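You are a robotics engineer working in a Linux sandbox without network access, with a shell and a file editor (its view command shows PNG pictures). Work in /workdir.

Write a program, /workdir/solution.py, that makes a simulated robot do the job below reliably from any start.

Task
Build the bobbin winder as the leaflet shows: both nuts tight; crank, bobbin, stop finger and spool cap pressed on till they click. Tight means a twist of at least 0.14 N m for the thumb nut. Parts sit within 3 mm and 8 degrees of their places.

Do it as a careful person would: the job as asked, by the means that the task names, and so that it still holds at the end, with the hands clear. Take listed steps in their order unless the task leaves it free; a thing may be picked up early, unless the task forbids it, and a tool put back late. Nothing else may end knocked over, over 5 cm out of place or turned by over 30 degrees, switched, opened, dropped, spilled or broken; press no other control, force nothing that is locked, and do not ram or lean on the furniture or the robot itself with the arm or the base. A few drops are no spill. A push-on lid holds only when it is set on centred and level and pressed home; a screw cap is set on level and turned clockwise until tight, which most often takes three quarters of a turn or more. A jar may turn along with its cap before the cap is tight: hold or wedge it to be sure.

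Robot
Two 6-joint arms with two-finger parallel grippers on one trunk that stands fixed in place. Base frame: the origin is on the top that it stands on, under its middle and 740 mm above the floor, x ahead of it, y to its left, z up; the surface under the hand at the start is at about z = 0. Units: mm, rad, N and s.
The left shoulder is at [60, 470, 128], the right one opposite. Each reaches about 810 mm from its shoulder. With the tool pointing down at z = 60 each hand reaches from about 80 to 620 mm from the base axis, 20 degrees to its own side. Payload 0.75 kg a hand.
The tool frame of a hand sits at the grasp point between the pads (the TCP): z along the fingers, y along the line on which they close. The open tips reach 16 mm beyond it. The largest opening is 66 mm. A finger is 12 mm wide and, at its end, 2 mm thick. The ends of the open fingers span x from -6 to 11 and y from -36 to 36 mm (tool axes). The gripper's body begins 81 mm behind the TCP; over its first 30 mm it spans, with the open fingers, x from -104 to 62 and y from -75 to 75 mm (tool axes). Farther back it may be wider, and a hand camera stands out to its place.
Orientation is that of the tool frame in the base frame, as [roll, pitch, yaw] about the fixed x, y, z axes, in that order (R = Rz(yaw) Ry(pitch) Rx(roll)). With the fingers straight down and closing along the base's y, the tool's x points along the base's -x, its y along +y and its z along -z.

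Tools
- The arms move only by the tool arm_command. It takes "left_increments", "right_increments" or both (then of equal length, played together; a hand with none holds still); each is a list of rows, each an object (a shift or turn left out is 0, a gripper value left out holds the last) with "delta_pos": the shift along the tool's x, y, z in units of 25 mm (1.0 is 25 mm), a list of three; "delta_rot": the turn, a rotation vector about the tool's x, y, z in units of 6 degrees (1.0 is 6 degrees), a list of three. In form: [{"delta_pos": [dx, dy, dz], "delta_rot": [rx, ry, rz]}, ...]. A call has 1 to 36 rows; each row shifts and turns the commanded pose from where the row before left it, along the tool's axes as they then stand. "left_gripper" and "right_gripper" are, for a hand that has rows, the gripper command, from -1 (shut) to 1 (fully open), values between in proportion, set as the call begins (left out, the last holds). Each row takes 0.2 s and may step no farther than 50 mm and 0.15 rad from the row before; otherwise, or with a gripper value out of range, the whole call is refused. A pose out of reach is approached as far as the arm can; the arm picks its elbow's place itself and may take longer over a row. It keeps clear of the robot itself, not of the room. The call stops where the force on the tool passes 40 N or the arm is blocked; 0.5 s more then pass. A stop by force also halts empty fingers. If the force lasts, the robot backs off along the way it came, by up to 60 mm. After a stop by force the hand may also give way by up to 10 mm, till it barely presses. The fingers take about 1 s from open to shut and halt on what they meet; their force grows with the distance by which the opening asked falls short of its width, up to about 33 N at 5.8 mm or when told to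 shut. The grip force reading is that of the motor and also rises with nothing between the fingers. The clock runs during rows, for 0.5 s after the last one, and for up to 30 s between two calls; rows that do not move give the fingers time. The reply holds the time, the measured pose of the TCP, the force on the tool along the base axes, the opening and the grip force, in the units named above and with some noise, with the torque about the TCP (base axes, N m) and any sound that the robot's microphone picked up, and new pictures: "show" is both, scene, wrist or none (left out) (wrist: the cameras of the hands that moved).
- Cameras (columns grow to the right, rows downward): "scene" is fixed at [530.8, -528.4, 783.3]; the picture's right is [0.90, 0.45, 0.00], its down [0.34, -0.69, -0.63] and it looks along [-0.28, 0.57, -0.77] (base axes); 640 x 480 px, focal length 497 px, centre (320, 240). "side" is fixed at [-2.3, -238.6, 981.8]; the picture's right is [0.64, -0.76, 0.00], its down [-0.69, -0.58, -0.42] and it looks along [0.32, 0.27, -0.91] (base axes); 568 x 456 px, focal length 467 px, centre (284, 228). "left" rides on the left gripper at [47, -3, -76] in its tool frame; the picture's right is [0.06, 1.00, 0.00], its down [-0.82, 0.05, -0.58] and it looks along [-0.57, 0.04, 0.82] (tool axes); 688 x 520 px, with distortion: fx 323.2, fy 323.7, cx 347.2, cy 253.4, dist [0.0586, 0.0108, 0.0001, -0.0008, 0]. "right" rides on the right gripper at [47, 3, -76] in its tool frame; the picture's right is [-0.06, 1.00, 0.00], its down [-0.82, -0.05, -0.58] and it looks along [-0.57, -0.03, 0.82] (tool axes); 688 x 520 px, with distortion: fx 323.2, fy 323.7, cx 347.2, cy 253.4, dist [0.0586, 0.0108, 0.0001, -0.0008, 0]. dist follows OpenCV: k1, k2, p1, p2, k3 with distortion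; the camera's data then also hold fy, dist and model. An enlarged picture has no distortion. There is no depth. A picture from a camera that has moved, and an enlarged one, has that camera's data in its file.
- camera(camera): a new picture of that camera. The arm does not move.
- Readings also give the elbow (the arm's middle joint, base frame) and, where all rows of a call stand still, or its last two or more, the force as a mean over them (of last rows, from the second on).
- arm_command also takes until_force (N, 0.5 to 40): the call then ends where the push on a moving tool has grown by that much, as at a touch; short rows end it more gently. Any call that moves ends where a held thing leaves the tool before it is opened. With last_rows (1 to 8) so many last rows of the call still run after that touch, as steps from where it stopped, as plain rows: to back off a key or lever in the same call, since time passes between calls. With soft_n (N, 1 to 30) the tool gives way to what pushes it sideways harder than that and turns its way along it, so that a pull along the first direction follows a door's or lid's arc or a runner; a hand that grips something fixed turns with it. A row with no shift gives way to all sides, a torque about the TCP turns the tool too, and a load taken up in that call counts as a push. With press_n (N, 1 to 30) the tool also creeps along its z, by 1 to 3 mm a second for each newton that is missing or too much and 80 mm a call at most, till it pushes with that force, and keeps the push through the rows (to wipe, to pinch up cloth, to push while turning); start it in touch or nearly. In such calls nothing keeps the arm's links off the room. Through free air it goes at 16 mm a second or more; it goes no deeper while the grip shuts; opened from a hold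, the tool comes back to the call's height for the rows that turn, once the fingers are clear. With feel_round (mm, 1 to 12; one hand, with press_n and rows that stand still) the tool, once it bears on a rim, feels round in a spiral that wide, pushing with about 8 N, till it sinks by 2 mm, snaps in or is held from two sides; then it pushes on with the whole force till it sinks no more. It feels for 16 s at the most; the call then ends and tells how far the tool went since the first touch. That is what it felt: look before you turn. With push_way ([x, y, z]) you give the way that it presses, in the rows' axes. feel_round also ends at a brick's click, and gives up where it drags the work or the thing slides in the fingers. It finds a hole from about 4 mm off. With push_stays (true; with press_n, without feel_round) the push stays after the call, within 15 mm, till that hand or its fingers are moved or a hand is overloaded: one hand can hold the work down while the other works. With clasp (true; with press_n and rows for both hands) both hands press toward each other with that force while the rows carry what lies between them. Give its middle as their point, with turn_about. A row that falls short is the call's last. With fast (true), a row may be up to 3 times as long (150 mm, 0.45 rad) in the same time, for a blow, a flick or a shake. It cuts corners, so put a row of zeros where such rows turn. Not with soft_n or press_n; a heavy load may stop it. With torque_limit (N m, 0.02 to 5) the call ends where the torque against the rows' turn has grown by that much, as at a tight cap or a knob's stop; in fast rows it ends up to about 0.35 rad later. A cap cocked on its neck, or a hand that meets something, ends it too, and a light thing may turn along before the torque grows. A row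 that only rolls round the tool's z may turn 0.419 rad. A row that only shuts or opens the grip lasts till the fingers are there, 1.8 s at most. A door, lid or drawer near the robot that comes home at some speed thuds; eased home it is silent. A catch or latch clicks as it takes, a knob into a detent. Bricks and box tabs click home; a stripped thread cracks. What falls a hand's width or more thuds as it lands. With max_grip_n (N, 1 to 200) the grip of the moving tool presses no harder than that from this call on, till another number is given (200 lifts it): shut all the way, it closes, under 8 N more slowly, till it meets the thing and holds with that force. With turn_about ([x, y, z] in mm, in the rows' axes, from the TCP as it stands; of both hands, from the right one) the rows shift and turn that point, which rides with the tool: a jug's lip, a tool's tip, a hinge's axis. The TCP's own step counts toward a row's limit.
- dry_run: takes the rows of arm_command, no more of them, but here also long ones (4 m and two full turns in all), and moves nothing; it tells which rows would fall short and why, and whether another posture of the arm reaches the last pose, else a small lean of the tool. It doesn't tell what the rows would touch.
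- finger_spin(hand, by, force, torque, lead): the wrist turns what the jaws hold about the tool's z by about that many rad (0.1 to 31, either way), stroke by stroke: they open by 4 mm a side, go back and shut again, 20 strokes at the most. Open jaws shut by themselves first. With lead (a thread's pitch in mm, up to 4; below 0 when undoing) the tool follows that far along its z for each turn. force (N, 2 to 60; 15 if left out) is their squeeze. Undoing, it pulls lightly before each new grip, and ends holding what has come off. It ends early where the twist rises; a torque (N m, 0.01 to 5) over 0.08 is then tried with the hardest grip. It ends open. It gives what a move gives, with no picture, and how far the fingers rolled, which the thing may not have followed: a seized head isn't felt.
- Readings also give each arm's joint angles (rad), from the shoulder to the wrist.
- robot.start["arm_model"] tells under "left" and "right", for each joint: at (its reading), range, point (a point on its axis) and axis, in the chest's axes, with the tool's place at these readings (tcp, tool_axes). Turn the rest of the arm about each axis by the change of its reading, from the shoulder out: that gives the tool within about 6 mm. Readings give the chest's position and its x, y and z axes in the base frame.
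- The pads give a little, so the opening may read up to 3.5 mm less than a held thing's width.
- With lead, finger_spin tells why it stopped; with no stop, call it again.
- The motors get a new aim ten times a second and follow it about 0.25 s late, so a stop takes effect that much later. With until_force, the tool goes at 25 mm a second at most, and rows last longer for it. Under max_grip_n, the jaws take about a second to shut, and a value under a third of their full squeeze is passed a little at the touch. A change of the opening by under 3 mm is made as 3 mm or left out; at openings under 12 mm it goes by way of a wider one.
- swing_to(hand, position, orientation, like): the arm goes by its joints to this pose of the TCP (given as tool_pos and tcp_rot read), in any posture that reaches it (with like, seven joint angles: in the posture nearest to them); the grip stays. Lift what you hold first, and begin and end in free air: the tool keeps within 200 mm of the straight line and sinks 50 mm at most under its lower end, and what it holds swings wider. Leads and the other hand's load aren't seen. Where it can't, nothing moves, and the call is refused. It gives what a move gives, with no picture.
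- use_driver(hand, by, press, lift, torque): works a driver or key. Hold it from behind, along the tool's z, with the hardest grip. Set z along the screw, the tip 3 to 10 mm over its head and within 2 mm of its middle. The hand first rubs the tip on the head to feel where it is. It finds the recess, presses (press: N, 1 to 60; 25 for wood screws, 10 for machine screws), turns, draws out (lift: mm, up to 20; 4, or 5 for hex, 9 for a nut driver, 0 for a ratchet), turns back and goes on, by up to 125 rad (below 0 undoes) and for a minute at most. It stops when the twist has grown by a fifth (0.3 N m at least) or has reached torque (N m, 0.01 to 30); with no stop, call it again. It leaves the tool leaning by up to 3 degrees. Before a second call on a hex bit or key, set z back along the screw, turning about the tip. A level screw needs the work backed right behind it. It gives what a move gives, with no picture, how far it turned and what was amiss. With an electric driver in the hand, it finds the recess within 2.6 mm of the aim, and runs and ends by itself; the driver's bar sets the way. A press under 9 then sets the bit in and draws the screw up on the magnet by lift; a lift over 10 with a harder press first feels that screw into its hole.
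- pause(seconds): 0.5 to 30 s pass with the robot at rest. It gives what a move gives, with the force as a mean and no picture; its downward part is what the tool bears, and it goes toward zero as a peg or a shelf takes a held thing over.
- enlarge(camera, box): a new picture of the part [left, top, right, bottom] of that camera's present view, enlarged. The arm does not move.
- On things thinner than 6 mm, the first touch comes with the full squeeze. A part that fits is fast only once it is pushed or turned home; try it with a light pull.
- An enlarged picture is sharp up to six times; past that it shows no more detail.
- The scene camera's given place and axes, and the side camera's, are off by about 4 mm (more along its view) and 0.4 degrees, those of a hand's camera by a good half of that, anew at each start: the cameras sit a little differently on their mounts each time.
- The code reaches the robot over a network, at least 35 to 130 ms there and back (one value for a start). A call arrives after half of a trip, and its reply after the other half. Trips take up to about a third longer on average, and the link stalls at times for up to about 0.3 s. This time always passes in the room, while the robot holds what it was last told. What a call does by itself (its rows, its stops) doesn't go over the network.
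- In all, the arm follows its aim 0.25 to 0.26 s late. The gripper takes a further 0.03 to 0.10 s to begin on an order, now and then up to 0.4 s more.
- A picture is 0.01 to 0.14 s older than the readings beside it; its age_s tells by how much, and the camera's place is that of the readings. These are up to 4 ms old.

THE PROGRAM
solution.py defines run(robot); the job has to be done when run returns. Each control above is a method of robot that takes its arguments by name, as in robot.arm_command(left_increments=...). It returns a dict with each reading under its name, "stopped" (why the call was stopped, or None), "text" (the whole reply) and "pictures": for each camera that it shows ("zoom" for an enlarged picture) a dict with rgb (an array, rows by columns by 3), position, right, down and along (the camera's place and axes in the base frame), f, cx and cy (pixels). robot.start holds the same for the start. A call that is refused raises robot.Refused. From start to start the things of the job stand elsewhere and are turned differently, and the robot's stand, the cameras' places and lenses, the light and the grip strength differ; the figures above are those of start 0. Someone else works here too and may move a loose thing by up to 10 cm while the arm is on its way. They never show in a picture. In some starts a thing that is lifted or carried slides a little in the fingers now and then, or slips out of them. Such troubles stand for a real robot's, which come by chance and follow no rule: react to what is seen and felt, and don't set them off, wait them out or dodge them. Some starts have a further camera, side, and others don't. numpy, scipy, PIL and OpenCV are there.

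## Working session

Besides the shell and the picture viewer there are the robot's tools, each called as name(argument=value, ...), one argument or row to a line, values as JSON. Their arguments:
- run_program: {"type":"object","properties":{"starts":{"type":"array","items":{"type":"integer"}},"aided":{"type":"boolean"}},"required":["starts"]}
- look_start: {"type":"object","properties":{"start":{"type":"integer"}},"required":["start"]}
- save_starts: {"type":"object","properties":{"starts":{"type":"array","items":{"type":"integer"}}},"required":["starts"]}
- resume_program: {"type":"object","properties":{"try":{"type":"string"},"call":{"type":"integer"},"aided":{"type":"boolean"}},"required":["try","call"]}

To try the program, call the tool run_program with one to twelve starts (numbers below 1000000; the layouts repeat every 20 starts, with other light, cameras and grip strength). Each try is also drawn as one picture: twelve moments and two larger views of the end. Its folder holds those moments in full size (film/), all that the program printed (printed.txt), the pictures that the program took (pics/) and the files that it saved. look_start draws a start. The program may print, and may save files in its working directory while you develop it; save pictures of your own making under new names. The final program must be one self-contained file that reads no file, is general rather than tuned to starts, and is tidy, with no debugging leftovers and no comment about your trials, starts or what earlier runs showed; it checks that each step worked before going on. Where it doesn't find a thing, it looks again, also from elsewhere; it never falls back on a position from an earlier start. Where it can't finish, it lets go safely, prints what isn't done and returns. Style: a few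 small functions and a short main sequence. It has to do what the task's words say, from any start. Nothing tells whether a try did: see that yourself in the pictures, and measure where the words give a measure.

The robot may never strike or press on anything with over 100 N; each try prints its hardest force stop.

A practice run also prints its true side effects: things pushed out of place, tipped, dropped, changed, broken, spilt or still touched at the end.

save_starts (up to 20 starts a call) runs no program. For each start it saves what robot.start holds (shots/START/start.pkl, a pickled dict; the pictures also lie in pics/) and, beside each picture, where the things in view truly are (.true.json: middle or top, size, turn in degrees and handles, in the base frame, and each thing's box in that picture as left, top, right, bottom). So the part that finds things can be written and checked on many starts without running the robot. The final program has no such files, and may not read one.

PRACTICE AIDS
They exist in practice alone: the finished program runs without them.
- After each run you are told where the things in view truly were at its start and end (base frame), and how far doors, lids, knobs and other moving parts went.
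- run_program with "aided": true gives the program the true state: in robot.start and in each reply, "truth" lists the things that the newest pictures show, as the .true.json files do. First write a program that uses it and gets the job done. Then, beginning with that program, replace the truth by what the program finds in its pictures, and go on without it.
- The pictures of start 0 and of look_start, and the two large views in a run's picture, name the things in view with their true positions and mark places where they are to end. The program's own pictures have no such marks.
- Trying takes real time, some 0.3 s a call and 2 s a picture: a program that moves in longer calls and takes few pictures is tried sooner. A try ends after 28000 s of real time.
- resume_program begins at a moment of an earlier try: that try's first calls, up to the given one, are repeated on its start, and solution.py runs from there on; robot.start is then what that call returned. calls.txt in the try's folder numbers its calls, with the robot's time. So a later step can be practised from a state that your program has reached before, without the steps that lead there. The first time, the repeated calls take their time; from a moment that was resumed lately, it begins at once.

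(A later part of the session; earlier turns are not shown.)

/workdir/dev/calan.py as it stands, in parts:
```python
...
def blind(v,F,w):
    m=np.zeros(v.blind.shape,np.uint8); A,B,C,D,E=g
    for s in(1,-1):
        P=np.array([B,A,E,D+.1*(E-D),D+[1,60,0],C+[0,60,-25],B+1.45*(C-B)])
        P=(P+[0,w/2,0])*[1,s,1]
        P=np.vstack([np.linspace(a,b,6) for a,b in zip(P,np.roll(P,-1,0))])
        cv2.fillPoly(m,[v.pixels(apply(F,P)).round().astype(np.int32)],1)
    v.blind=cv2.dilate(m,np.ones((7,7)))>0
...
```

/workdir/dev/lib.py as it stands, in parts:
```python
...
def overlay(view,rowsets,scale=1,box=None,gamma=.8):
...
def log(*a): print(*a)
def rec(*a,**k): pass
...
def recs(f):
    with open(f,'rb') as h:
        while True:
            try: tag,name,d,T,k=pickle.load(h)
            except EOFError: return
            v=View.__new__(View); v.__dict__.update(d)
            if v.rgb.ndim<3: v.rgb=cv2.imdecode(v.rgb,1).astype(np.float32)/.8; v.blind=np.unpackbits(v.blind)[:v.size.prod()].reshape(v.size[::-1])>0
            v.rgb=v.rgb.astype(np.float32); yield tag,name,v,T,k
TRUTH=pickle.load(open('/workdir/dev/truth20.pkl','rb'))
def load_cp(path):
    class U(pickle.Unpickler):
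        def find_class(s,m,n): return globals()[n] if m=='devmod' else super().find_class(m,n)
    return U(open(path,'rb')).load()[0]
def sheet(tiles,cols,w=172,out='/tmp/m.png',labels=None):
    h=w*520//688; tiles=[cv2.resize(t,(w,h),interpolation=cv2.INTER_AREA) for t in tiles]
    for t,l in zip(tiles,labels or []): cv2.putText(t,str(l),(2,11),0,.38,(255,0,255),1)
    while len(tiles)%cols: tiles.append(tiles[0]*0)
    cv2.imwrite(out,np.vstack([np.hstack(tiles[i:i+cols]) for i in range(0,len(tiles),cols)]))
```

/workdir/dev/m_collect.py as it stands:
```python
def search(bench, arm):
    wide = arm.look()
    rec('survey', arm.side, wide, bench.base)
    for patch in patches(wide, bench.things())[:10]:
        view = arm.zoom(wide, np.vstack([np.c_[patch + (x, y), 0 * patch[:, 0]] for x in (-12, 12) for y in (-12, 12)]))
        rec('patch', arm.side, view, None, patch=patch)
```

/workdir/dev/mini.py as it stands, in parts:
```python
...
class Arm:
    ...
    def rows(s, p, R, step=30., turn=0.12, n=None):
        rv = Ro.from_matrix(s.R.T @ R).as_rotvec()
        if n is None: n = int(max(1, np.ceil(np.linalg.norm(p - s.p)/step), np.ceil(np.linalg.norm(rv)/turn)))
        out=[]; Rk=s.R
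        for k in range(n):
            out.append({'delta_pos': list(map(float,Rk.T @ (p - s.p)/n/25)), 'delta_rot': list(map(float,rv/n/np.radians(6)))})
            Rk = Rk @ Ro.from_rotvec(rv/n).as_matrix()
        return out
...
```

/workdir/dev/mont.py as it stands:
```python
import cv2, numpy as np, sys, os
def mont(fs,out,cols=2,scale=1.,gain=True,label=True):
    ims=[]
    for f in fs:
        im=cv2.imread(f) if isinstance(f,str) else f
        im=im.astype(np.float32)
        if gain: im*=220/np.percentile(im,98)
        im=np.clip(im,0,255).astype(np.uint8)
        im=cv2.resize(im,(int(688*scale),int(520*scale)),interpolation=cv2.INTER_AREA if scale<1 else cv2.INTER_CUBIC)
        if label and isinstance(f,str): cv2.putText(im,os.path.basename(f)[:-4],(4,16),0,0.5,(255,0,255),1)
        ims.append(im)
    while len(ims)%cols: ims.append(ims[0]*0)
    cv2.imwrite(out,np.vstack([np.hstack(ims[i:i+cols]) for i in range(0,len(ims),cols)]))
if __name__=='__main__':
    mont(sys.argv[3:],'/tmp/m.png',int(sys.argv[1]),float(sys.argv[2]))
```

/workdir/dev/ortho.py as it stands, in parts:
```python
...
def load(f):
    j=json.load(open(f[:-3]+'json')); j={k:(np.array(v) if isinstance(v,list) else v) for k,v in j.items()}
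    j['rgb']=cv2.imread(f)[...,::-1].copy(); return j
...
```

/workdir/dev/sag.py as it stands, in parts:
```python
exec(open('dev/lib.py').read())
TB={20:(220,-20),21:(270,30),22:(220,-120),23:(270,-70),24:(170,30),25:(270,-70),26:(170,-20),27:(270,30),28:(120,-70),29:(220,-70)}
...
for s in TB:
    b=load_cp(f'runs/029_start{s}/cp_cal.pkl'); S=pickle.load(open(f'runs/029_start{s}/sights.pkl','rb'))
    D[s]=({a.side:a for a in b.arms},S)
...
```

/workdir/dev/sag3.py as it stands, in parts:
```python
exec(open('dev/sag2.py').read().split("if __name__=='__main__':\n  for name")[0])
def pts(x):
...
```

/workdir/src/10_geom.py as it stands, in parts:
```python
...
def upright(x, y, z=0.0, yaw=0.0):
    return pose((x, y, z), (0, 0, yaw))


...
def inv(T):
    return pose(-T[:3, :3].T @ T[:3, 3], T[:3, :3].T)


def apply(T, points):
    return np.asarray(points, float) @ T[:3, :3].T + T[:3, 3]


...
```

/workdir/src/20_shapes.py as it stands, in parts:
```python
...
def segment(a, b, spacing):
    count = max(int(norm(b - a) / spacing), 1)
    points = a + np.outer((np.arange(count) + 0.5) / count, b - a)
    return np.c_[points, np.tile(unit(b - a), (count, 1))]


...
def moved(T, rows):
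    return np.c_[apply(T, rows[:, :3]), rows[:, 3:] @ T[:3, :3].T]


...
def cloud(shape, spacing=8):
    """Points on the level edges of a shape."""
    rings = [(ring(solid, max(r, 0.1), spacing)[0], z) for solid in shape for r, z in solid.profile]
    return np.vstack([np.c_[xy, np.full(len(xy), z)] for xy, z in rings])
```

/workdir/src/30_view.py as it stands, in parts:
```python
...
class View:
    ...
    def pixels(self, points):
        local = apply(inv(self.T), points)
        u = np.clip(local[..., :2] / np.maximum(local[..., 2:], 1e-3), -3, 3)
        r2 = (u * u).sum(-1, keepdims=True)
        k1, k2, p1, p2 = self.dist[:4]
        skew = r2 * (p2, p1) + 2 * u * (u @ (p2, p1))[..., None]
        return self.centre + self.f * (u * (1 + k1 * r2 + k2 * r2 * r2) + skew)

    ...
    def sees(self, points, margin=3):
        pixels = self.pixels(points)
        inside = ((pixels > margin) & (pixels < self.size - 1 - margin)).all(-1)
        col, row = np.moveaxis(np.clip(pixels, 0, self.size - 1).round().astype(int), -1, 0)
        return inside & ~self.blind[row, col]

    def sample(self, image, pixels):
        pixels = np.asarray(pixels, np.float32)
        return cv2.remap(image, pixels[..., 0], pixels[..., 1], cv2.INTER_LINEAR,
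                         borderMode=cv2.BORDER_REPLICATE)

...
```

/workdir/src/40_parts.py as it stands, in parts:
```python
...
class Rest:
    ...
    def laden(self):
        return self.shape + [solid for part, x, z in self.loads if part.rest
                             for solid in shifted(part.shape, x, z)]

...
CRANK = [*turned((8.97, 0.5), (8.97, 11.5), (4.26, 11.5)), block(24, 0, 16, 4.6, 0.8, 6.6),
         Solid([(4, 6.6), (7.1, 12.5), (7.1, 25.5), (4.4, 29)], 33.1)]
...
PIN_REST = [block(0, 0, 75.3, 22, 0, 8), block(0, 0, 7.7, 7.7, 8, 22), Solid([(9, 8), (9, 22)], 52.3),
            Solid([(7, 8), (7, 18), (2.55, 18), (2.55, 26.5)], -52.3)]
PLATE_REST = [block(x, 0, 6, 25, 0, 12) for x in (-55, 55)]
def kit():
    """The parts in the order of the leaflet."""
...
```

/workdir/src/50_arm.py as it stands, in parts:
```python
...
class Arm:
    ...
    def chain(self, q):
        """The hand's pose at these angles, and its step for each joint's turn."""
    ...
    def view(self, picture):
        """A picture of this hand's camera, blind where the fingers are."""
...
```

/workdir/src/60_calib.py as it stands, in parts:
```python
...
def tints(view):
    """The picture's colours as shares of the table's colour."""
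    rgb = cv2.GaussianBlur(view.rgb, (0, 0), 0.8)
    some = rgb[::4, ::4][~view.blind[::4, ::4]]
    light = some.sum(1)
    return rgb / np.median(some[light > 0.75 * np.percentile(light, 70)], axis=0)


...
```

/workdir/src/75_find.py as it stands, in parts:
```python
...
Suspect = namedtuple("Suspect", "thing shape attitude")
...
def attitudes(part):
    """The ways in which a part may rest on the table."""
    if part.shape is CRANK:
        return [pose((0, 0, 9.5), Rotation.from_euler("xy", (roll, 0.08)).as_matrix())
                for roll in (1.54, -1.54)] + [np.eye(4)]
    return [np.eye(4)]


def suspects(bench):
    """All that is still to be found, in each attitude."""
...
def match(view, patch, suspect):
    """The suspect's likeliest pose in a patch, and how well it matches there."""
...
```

View /tmp/m.png

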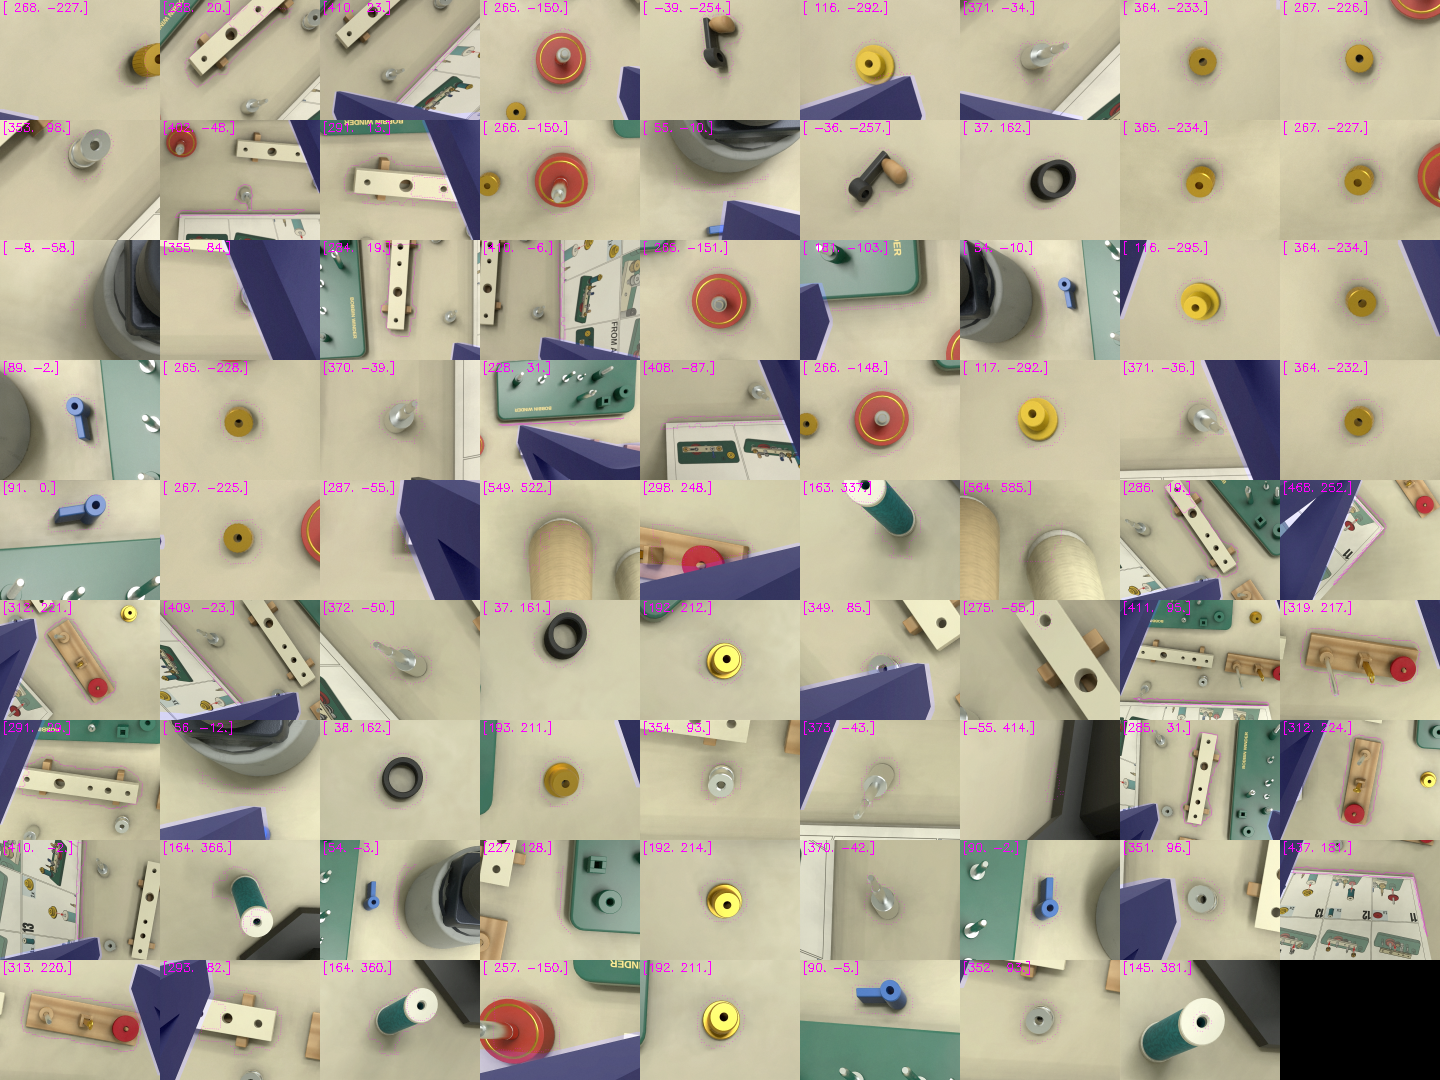

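```bash
cd /workdir && python3 - <<'E'
import pickle,glob,json
T=pickle.load(open('dev/truth20.pkl','rb'))
for k in range(20):
    d={t['name']:t for t in T[k]}
    print(k,[(n,d[n]['centre'],d[n]['yaw'],d[n]['size']) for n in('leaflet',) if n in d],d.get('winder base',{}).get('centre'),[n for n in d if n not in ('drive wheel','idler hub','rubber tyre','spindle','bridge plate','spool pin','felt pad','thread spool','thread guide','thumb nut','crank','bobbin','stop finger','spool cap','pin rest','bridge rest','winder base','leaflet')])
E
cat > /tmp/t.py <<'E'
exec(open('dev/lib.py').read())
R=[r for r in recs('runs/030_start34/rec.pkl') if r[0]=='patch']
v=R[15][2]; p=R[15][4]['patch']; part=kit()[8]
def edges(v,T): return v.edges(CRANK,T,.7)
out=[]
for A in attitudes(part):
    T,s=match(v,p,Suspect(part,CRANK,A)); print(s,T[:3,3]); out.append(overlay(v,[edges(v,T)]))
sheet(out,3,500)
E
python3 /tmp/t.py
```

```text
0 [] None []
1 [] None []
2 [] None []
3 [] None []
4 [] None []
5 [] [270.0, -70.0, 29.0] []
6 [] None []
7 [] [270.0, 30.0, 29.0] []
8 [] None []
9 [] None []
10 [] None []
11 [] None []
12 [] [270.0, -70.0, 29.0] []
13 [] None []
14 [] None []
15 [] None []
16 [] None []
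17 [] None []
18 [] None []
19 [] [270.0, 30.0, 29.0] []
0.11122109581488569 [ 25.35 125.58  10.07]
0.1334805866939249 [ 59.07 133.45   8.51]
0.10340757835380442 [ 16.54 157.64   0.02]
```

View /tmp/m.png

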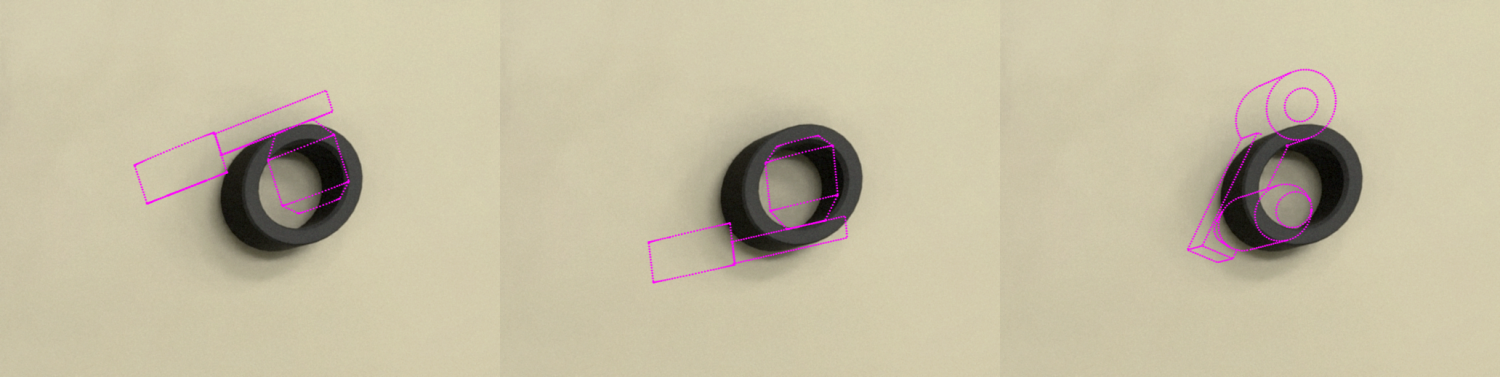

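```bash
cd /workdir && cat > dev/t_match.py <<'E'
exec(open('dev/lib.py').read())
out=[]
for d in sys.argv[2:]:
    b=load_cp(d+'/cp_cal.pkl'); s=int(d.split('start')[1]); tr=TRUTH[s%20]; sus=suspects(b); t0=time.time()
    for i,(tag,name,v,T,k) in enumerate(recs(d+'/rec.pkl')):
        if tag=='survey': wide=v; continue
        p=k['patch']
        for j,su in enumerate(sus):
            T,score=match(v,p,su)
            if T is None: continue
            nm={'bridge rest':'bridge plate'}.get(su.thing.name,su.thing.name).replace('pin rest','thread guide')
            c=apply(T,cloud(su.shape)); c=(c.min(0)+c.max(0))/2
            dist=min(norm(np.subtract(t['centre'][:2],c[:2])) for t in tr if t['name']==nm)
            out.append(dict(s=s,i=i,j=j,name=su.thing.name,T=T,score=score,dist=dist,d=d))
    print(d,time.time()-t0,flush=True)
pickle.dump(out,open(sys.argv[1],'wb'))
E
export OMP_NUM_THREADS=1; (python3 dev/t_match.py /tmp/a.pkl runs/030_start3{0,1,2} & python3 dev/t_match.py /tmp/b.pkl runs/030_start3{3,4,5} ; wait)
cat > dev/t_stat.py <<'E'
exec(open('dev/lib.py').read())
O=pickle.load(open('/tmp/a.pkl','rb'))+pickle.load(open('/tmp/b.pkl','rb'))
for n in sorted({o['name'] for o in O}):
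    best={}
    for o in O:
        if o['name']==n and o['score']>best.get((o['s'],o['i']),dict(score=0))['score']: best[o['s'],o['i']]=o
    t=sorted([o['score'] for o in best.values() if o['dist']<14]); f=sorted([(round(o['score'],2),o['s'],o['i']) for o in best.values() if o['dist']>=14])[::-1]
    print(n,len(t),np.percentile(t,[0,10,25,50,90]),'false',[tuple(map(float,x)) for x in f[:4]])
E
python3 dev/t_stat.py
```

```text
runs/030_start33 110.66924166679382
runs/030_start30 120.82511687278748
runs/030_start34 120.27981233596802
runs/030_start31 110.46696186065674
runs/030_start35 108.29014587402344
runs/030_start32 110.75407719612122
bobbin 29 [0.24 0.54 0.57 0.63 0.75] false [(0.78, 34.0, 56.0), (0.78, 32.0, 3.0), (0.78, 31.0, 44.0), (0.73, 32.0, 1.0)]
bridge rest 26 [0.5  0.75 0.77 0.79 0.81] false [(0.46, 30.0, 44.0), (0.42, 35.0, 38.0), (0.4, 35.0, 54.0), (0.4, 33.0, 11.0)]
crank 18 [0.17 0.19 0.2  0.22 0.26] false [(0.86, 34.0, 22.0), (0.7, 35.0, 22.0), (0.67, 35.0, 23.0), (0.47, 30.0, 14.0)]
drive wheel 25 [0.34 0.79 0.81 0.83 0.87] false [(0.42, 30.0, 3.0), (0.31, 32.0, 30.0), (0.31, 31.0, 44.0), (0.31, 31.0, 18.0)]
idler hub 24 [0.58 0.59 0.6  0.64 0.89] false [(0.66, 33.0, 28.0), (0.65, 35.0, 69.0), (0.6, 30.0, 69.0), (0.57, 33.0, 50.0)]
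pin rest 22 [0.71 0.75 0.76 0.77 0.81] false [(0.4, 31.0, 47.0), (0.36, 35.0, 61.0), (0.36, 35.0, 5.0), (0.34, 31.0, 4.0)]
rubber tyre 22 [0.26 0.66 0.69 0.72 0.79] false [(0.78, 31.0, 6.0), (0.77, 31.0, 37.0), (0.73, 32.0, 4.0), (0.73, 31.0, 27.0)]
spindle 26 [0.21 0.4  0.56 0.6  0.69] false [(0.69, 32.0, 30.0), (0.53, 30.0, 69.0), (0.49, 34.0, 1.0), (0.47, 33.0, 51.0)]
spool cap 25 [0.17 0.8  0.82 0.83 0.88] false [(0.54, 31.0, 44.0), (0.52, 33.0, 48.0), (0.5, 31.0, 59.0), (0.49, 34.0, 76.0)]
stop finger 24 [0.25 0.77 0.79 0.81 0.86] false [(0.64, 34.0, 74.0), (0.6, 34.0, 28.0), (0.53, 30.0, 14.0), (0.51, 35.0, 7.0)]
thread spool 23 [0.1  0.76 0.79 0.81 0.84] false [(0.57, 35.0, 65.0), (0.51, 34.0, 56.0), (0.47, 34.0, 52.0), (0.46, 33.0, 73.0)]
thumb nut 48 [0.56 0.68 0.72 0.75 0.83] false [(0.82, 31.0, 44.0), (0.8, 30.0, 48.0), (0.79, 34.0, 86.0), (0.78, 34.0, 56.0)]
```

```bash
cd /workdir && cat > dev/t_show.py <<'E'
exec(open('dev/lib.py').read())
O=pickle.load(open('/tmp/a.pkl','rb'))+pickle.load(open('/tmp/b.pkl','rb'))
b=load_cp('runs/030_start30/cp_cal.pkl'); shapes={p.name:p.shape for p in kit()}; shapes.update({r.name:r.laden() for r in b.rests})
def crop(v,rows,dots=True):
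    px=v.pixels(rows[:,:3]); c=(px.min(0)+px.max(0))/2; h=max((px.max(0)-px.min(0))*[.5/1.32,.5])*1.3
    box=np.r_[c-[h*1.32,h],c+[h*1.32,h]].astype(int); return overlay(v,[rows] if dots else [],min(2,180/h),box)
def show(os_,cols=4,w=360):
    tiles=[];lab=[]
    for o in os_:
        v=next(r for i,r in enumerate(recs(o['d']+'/rec.pkl')) if i==o['i'])[2]
        tiles.append(crop(v,v.edges(shapes[o['name']],o['T'],1))); lab.append('%s %d %d %.2f'%(o['name'],o['s'],o['i'],o['score']))
    sheet(tiles,cols,w,labels=lab)
def bests(n):
    best={}
    for o in O:
        if o['name']==n and o['score']>best.get((o['s'],o['i']),dict(score=0))['score']: best[o['s'],o['i']]=o
    return list(best.values())
if __name__=='__main__':
    L=[]
    for n in sys.argv[1:]:
        L+=[o for o in bests(n) if o['dist']<14][::5][:4]
    show(L)
E
python3 dev/t_show.py crank "idler hub" bobbin spindle
```

```text
(no output)
```

View /tmp/m.png

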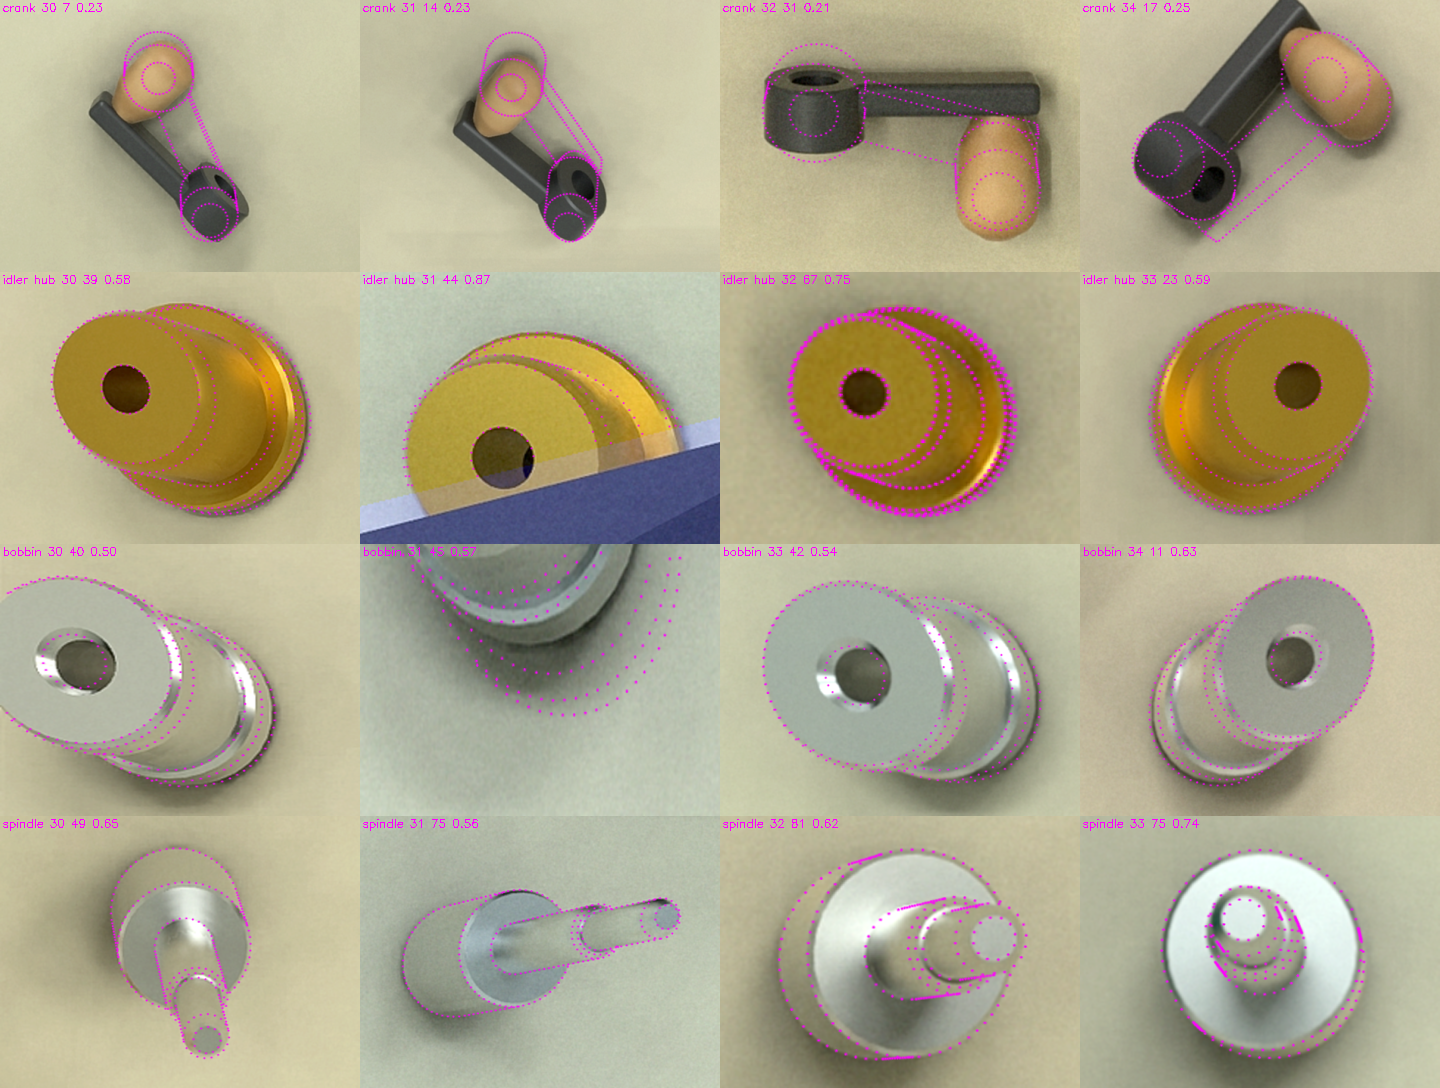

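```bash
cd /workdir && cat > /tmp/t.py <<'E'
exec(open('dev/t_show.py').read().split('if __name')[0])
print([(o['s'],o['i'],o['j'],round(float(o['score']),2),round(o['dist'])) for o in O if o['name']=='crank' and o['dist']<40 and o['s'] in(32,34)])
L=[o for o in O if o['name']=='crank' and (o['s'],o['i']) in((32,31),(34,22),(30,7),(34,17)) and o['T'][2,2]<.5]
show(L)
E
python3 /tmp/t.py
```

```text
[(32, 2, 5, 0.23, 9), (32, 11, 5, 0.26, 5), (32, 21, 5, 0.17, 9), (32, 31, 5, 0.21, 6), (32, 40, 5, 0.27, 6), (34, 6, 5, 0.19, 2), (34, 17, 5, 0.25, 5)]Traceback (most recent call last):
  File "/tmp/t.py", line 4, in <module>
    show(L)
    ~~~~^^^
  File "<string>", line 12, in show
  File "<string>", line 36, in sheet
    return _nx.concatenate(arrs, 0, dtype=dtype, casting=casting)
           ~~~~~~~~~~~~~~~^^^^^^^^^^^^^^^^^^^^^^^^^^^^^^^^^^^^^^^
ValueError: need at least one array to concatenate
```

View /tmp/m.png

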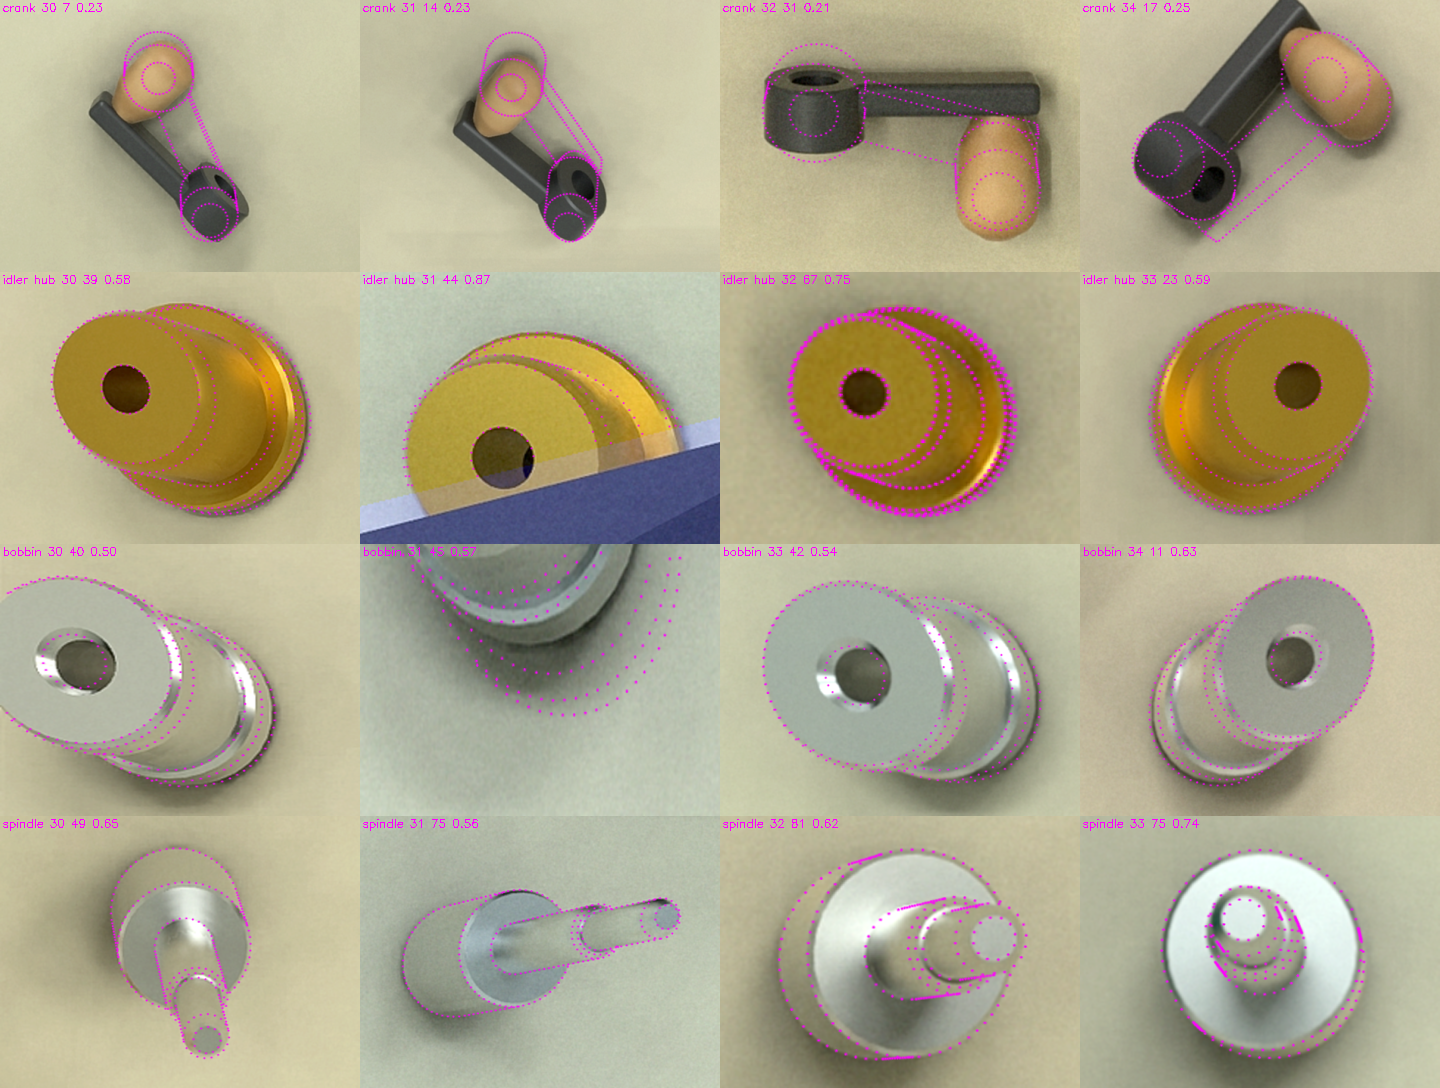

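```bash
cd /workdir && python3 - <<'E'
s=open('dev/lib.py').read()
s=s.replace("    return U(open(path,'rb')).load()[0]","""    b=U(open(path,'rb')).load()[0]
    for p,new in zip(b.parts,kit()): p.__dict__.update({k:v for k,v in new.__dict__.items() if k not in('T','fitted','moves','rest')})
    for r,sh in zip(b.rests,(PLATE_REST,PIN_REST)): r.shape=sh
    return b""")
open('dev/lib.py','w').write(s)
E
export OMP_NUM_THREADS=1; (python3 dev/t_match.py /tmp/a.pkl runs/030_start3{0,1,2} & python3 dev/t_match.py /tmp/b.pkl runs/030_start3{3,4,5} ; wait) >/dev/null
cat > dev/t_feat.py <<'E'
exec(open('dev/t_show.py').read().split('if __name')[0])
def silhouette(view,shape,T):
    mask=np.zeros(view.blind.shape,np.uint8)
    for solid in shape:
        for span in zip(solid.profile,solid.profile[1:]):
            px=view.pixels(apply(T,cloud([solid._replace(profile=span)],2)))
            cv2.fillConvexPoly(mask,cv2.convexHull(px.round().astype(np.int32)),1)
    return mask>0
F=[]
for d in sorted({o['d'] for o in O}):
    for i,(tag,name,v,T,k) in enumerate(recs(d+'/rec.pkl')):
        os_=[o for o in O if o['d']==d and o['i']==i and o['score']>.3]
        if not os_: continue
        t=np.log(tints(v)+.03); uv=t[...,[0,2]]-t[...,1:2]; col=(norm(uv,axis=2)>.3)|(t[...,1]<-1.1)
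        for o in os_:
            sh=shapes[o['name']]; m=silhouette(v,sh,o['T']); px=v.f[0]/norm(v.eye-o['T'][:3,3])
            dist=cv2.distanceTransform((~m).astype(np.uint8),cv2.DIST_L2,3)/px
            ring_=(dist>.7)&(dist<3)&~v.blind; m&=~v.blind
            o['vis']=v.sees(apply(o['T'],cloud(sh))).mean(); o['uv']=np.median(uv[m],axis=0); o['l']=np.median(t[m][:,1]); o['out']=col[ring_].mean(); o['in']=col[m].mean(); F.append(o)
pickle.dump(F,open('/tmp/f.pkl','wb'))
E
python3 dev/t_feat.py 2>&1 | tail -3; cat > dev/t_stat.py <<'E'
exec(open('dev/lib.py').read())
O=pickle.load(open('/tmp/f.pkl','rb'))
for n in sorted({o['name'] for o in O}):
    best={}
    for o in O:
        if o['name']==n and o['vis']>.9 and o['score']>best.get((o['s'],o['i']),dict(score=0))['score']: best[o['s'],o['i']]=o
    t=[o for o in best.values() if o['dist']<14]; A=np.array([[o['score'],*o['uv'],o['l'],o['out'],o['in'],o['dist']] for o in t])
    print(n,len(t),'min',A.min(0),'med',np.median(A,axis=0),'max',A.max(0))
    f=sorted([o for o in best.values() if o['dist']>=14 and norm(o['uv']-np.median(A,axis=0)[1:3])<.5],key=lambda o:-o['score']+o['out'])
    for o in f[:3]: print('      false',o['s'],o['i'],np.array([o['score'],*o['uv'],o['l'],o['out'],o['in'],o['dist']]))
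E
python3 dev/t_stat.py
```

```text
bobbin 22 min [ 0.5  -0.07  0.09 -0.36  0.    0.    0.56] med [ 0.63 -0.06  0.11 -0.14  0.    0.01  2.7 ] max [ 0.85 -0.02  0.18  0.48  0.    0.08  4.07]
      false 33 67 [ 0.45 -0.05  0.11 -0.1   0.    0.   97.59]
      false 32 55 [  0.41  -0.05   0.1   -0.11   0.     0.   137.23]
      false 33 75 [  0.38  -0.05   0.1   -0.21   0.     0.   100.6 ]
bridge rest 13 min [ 0.75 -0.02  0.01  0.09  0.01  0.04  0.84] med [ 0.79 -0.02  0.01  0.2   0.03  0.05  3.3 ] max [ 0.82 -0.01  0.03  0.25  0.11  0.1   5.16]
      false 34 13 [  0.31  -0.03   0.11   0.25   0.04   0.   167.74]
      false 33 11 [ 0.4  -0.01  0.01 -0.    0.14  0.03 51.86]
crank 16 min [ 0.45 -0.02 -0.14 -1.18  0.    0.57  1.28] med [ 0.59 -0.    0.01 -1.    0.    0.69  5.18] max [ 0.63  0.01  0.03 -0.77  0.22  0.83 11.43]
      false 34 24 [  0.42   0.01  -0.09  -0.77   0.02   0.14 420.82]
      false 33 20 [  0.41  -0.    -0.01  -0.28   0.04   0.05 350.29]
      false 32 55 [  0.37  -0.01   0.    -0.01   0.     0.   469.25]
drive wheel 17 min [ 0.79  0.56 -0.03 -1.1   0.    0.87  0.31] med [ 0.85  0.8   0.04 -0.96  0.    0.89  2.95] max [ 0.88  0.94  0.09 -0.67  0.    0.91  5.41]
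idler hub 23 min [ 0.58  0.17 -1.35 -0.66  0.    0.95  0.36] med [ 0.63  0.22 -1.15 -0.47  0.    0.96  2.13] max [ 0.91  0.24 -0.87  0.38  0.    0.99  4.87]
      false 32 6 [  0.5    0.19  -1.12  -0.49   0.     0.69 108.68]
      false 31 25 [  0.45   0.2   -0.85  -0.36   0.     0.61 520.72]
      false 32 70 [  0.44   0.19  -1.08  -0.5    0.     0.67 108.97]
pin rest 13 min [ 0.71  0.18 -0.24 -0.5   0.    0.29  0.99] med [ 0.76  0.19 -0.21 -0.34  0.    0.5   2.11] max [ 0.81  0.21 -0.18 -0.28  0.02  0.64  4.54]
      false 34 70 [  0.33  -0.01   0.01   0.25   0.01   0.06 182.16]
rubber tyre 15 min [ 0.66 -0.04  0.   -1.52  0.    0.61  1.39] med [ 0.74 -0.02  0.02 -1.31  0.    0.67  2.47] max [ 0.8  -0.01  0.04 -1.16  0.01  0.76  4.38]
      false 31 6 [  0.78   0.09  -0.42   0.02   0.     0.93 370.84]
      false 34 11 [  0.32  -0.01   0.01  -0.2    0.     0.01 316.24]
      false 33 42 [ 0.31 -0.01  0.02 -0.19  0.    0.01 88.42]
spindle 23 min [ 0.37 -0.07 -0.   -0.38  0.    0.    1.9 ] med [ 0.61 -0.03  0.05 -0.19  0.    0.    3.1 ] max [ 0.74 -0.01  0.15 -0.03  0.    0.03  5.17]
      false 33 51 [ 0.47 -0.06  0.15 -0.25  0.    0.07 98.28]
      false 32 68 [  0.44  -0.06   0.18   0.44   0.     0.1  133.01]
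      false 32 78 [  0.4   -0.06   0.18   0.34   0.     0.09 131.95]
spool cap 20 min [ 0.8   0.1  -1.33 -0.11  0.    0.98  0.37] med [ 0.83  0.14 -1.14 -0.08  0.    0.99  2.89] max [ 0.88  0.15 -0.42  0.03  0.    1.    5.52]
      false 34 76 [  0.49   0.18  -0.88  -0.04   0.     0.8  512.87]
      false 34 86 [  0.46   0.17  -0.86  -0.     0.     0.8  511.96]
      false 34 56 [  0.46   0.17  -0.87   0.09   0.     0.8  511.05]
stop finger 23 min [ 0.76 -0.58  0.43 -0.74  0.    0.86  0.12] med [ 0.82 -0.42  0.67 -0.57  0.    0.93  2.77] max [ 0.88 -0.19  0.77 -0.36  0.14  0.98  4.93]
      false 34 74 [ 0.64 -0.17  0.37 -0.38  0.13  0.62 15.36]
      false 34 28 [ 0.6  -0.19  0.36 -0.11  0.14  0.63 18.61]
thread spool 15 min [ 0.75 -0.11  0.06 -0.62  0.    0.11  1.46] med [ 0.81 -0.03  0.09  0.08  0.    0.38  2.79] max [ 0.86 -0.02  0.1   0.31  0.1   0.48  4.39]
      false 34 86 [  0.42   0.08  -0.17   0.02   0.     0.5  139.19]
      false 34 10 [  0.39   0.01  -0.04  -0.29   0.     0.43 586.21]
      false 31 39 [  0.39   0.    -0.03  -0.2    0.01   0.42 397.22]
thumb nut 45 min [ 0.61  0.11 -1.4  -0.7   0.    0.95  0.52] med [ 0.76  0.21 -1.09 -0.47  0.    0.99  3.74] max [ 0.89  0.23 -0.7   0.51  0.11  1.    6.38]
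      false 34 86 [  0.79   0.17  -0.87   0.41   0.66   1.   443.02]
      false 34 76 [  0.72   0.18  -0.88   0.32   0.62   0.99 444.84]
      false 34 56 [  0.78   0.17  -0.88   0.42   0.73   1.   443.05]
```

```bash
cd /workdir && grep -l leaflet shots/*/pics/*.true.json 2>/dev/null | wc -l; python3 - <<'E'
import glob,json
for f in sorted(glob.glob('/workdir/shots/*/pics/*.true.json')+glob.glob('/workdir/start0/pics/*.true.json')):
    d=json.load(open(f)); d=d if isinstance(d,list) else d.get('things',d)
    for t in d:
        if 'leaflet' in t['name']: print(f[-32:],t['centre'],t['size'],t['yaw'],t['tilt'])
E
cat > /tmp/t.py <<'E'
exec(open('dev/lib.py').read())
tiles=[]
G=np.stack(np.meshgrid(np.arange(200,330,1.),np.arange(-300,300,1.),0.),-1)[:,:,0]
for s in range(30,40):
    best=None
    for tag,name,v,T,k in recs(f'runs/030_start{s}/rec.pkl'):
        if tag=='survey':
            P=apply(T,G); m=v.sees(P)
            if best is None or m.sum()>best[0]: best=m.sum(),(v.sample(v.rgb,v.pixels(P))*m[...,None])
    im=np.clip(best[1]*1.3,0,255).astype(np.uint8)[...,::-1].copy(); im[::10,58]=(255,0,255); im[80,::4]=im[520,::4]=(255,0,255); tiles.append(im)
cv2.imwrite('/tmp/m.png',np.hstack(tiles))
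E
python3 /tmp/t.py
```

```text
0
```

View /tmp/m.png

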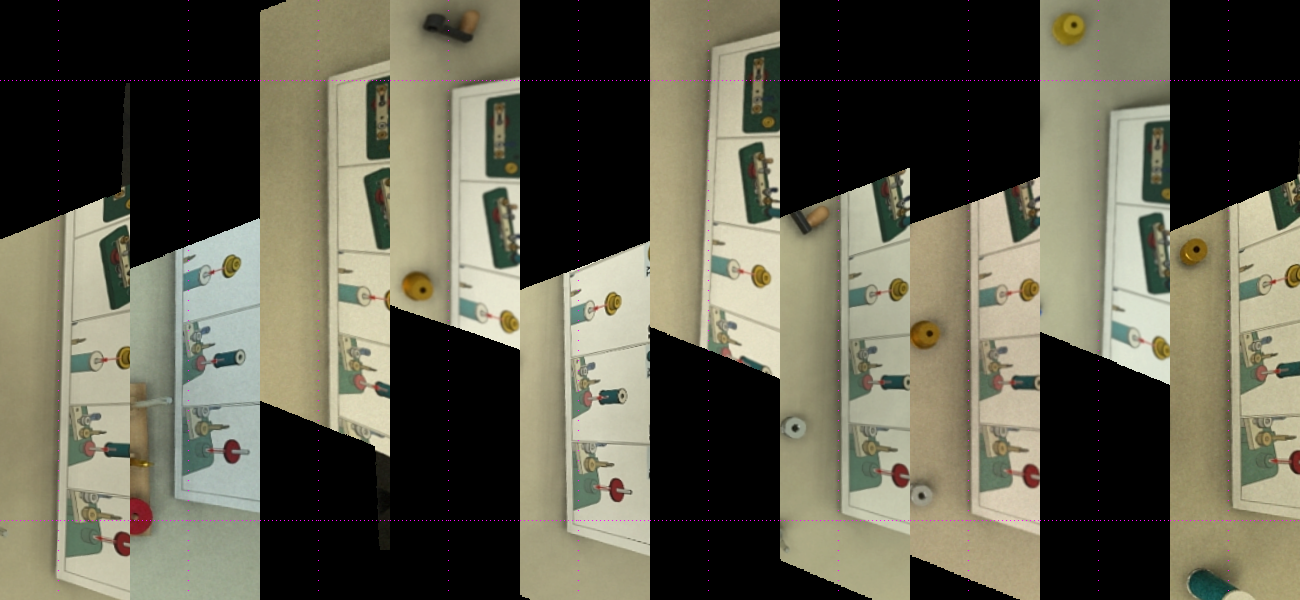

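```bash
cd /workdir && ls runs/030_start30/pics | head -20; python3 dev/mont.py 4 0.52 $(ls runs/030_start30/pics/*_right.png | head -8) $(ls runs/030_start34/pics/*_right.png | head -4)
```

```text
000_left.json
000_left.png
000_right.json
000_right.png
000_scene.json
000_scene.png
000_side.json
000_side.png
008_right.json
008_right.png
010_right.json
010_right.png
013_right.json
013_right.png
015_right.json
015_right.png
018_right.json
018_right.png
021_right.json
021_right.png
```

View /tmp/m.png

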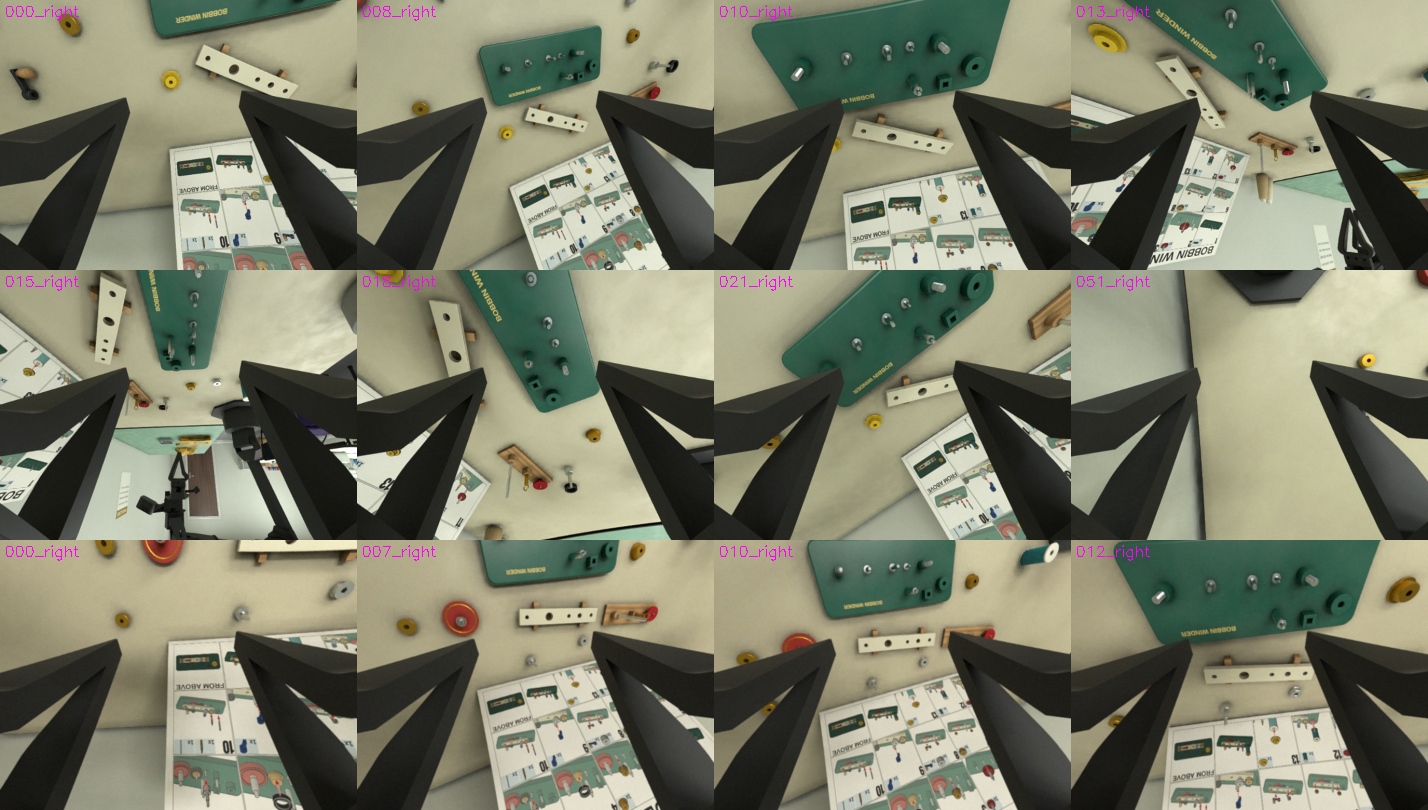

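```bash
cd /workdir && cat runs/030_start30/pics/008_right.json; cat > dev/t_leaf.py <<'E'
exec(open('dev/lib.py').read())
import json
def calviews(d):
    b=load_cp(d+'/cp_cal.pkl'); S=pickle.load(open(d+'/sights.pkl','rb')); out=[]
    for a in b.arms:
        pics=[]
        for f in sorted(_g.glob(d+f'/pics/0[0-4]?_{a.side}.png')):
            j=json.load(open(f[:-3]+'json')); j['rgb']=cv2.imread(f)[...,::-1]; pics.append(j)
        for side,read,seen,*_ in S:
            if side==a.side:
                c=(inv(a.root)@a.chain(read)[0]@a.given_mount)[:3,3]; j=min(pics,key=lambda j:norm(c-j['position']))
                a.width=66; v=a.view(j); v.T=seen; out.append(v)
    return out
def sheet_rows(L,s,H=266):
    c=[np.array(p,float) for p in((s*H,-L,H),(0,-L,0),(0,L,0),(s*H,L,H))]
    return np.vstack([segment(a,b,6) for a,b in zip(c,c[1:])])
if __name__=='__main__':
  for s in(30,34,38):
    V=calviews(f'runs/030_start{s}')
    def score(p):
        rows=moved(upright(p[0],p[1],0,p[2]),sheet_rows(p[3],p[4])); t=0
        for v in V:
            r=rows[v.sees(rows[:,:3])]
            if len(r)>3: t+=v.search(r,np.zeros((1,3)),3)[0]*len(r)
        return t
    p=np.array([{30:262,34:247,38:268}[s],{30:55,34:19,38:30}[s],{30:.03,34:-.01,38:.04}[s],220,.38])
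    for it in range(3):
        for k,r in((0,6),(2,.02),((1,3),15),((1,-3),15),(4,.1)):
            e=np.zeros(5)
            if isinstance(k,tuple): e[1]=.5; e[3]=.5*np.sign(k[1])
            else: e[k]=1
            p=max((p+e*x for x in np.linspace(-r,r,21)/(1+it)),key=score)
    print(s,p*[1,1,57.3,1,1],score(p))
  rows=moved(upright(p[0],p[1],0,p[2]),sheet_rows(p[3],p[4]))
  sheet([overlay(v,[rows[v.sees(rows[:,:3])]]) for v in V[:3]+V[7:10]],3,460)
E
python3 dev/t_leaf.py
```

```text
{"position": [219.0, -126.6, 329.4], "right": [0.0588, 0.9242, 0.3774], "down": [0.8696, -0.2331, 0.4353], "along": [0.4902, 0.3026, -0.8174], "f": 323.2, "cx": 347.2, "cy": 253.4, "fy": 323.7, "dist": [0.0586, 0.0108, 0.0001, -0.0008, 0], "model": "radial", "age_s": 0.091}30 [266.2   61.88   1.64 208.62   0.52] 691.2508234613274
34 [249.3   16.    -1.03 208.     0.5 ] 739.409036193185
38 [266.9   21.5    1.68 214.     0.54] 732.3965683055438
```

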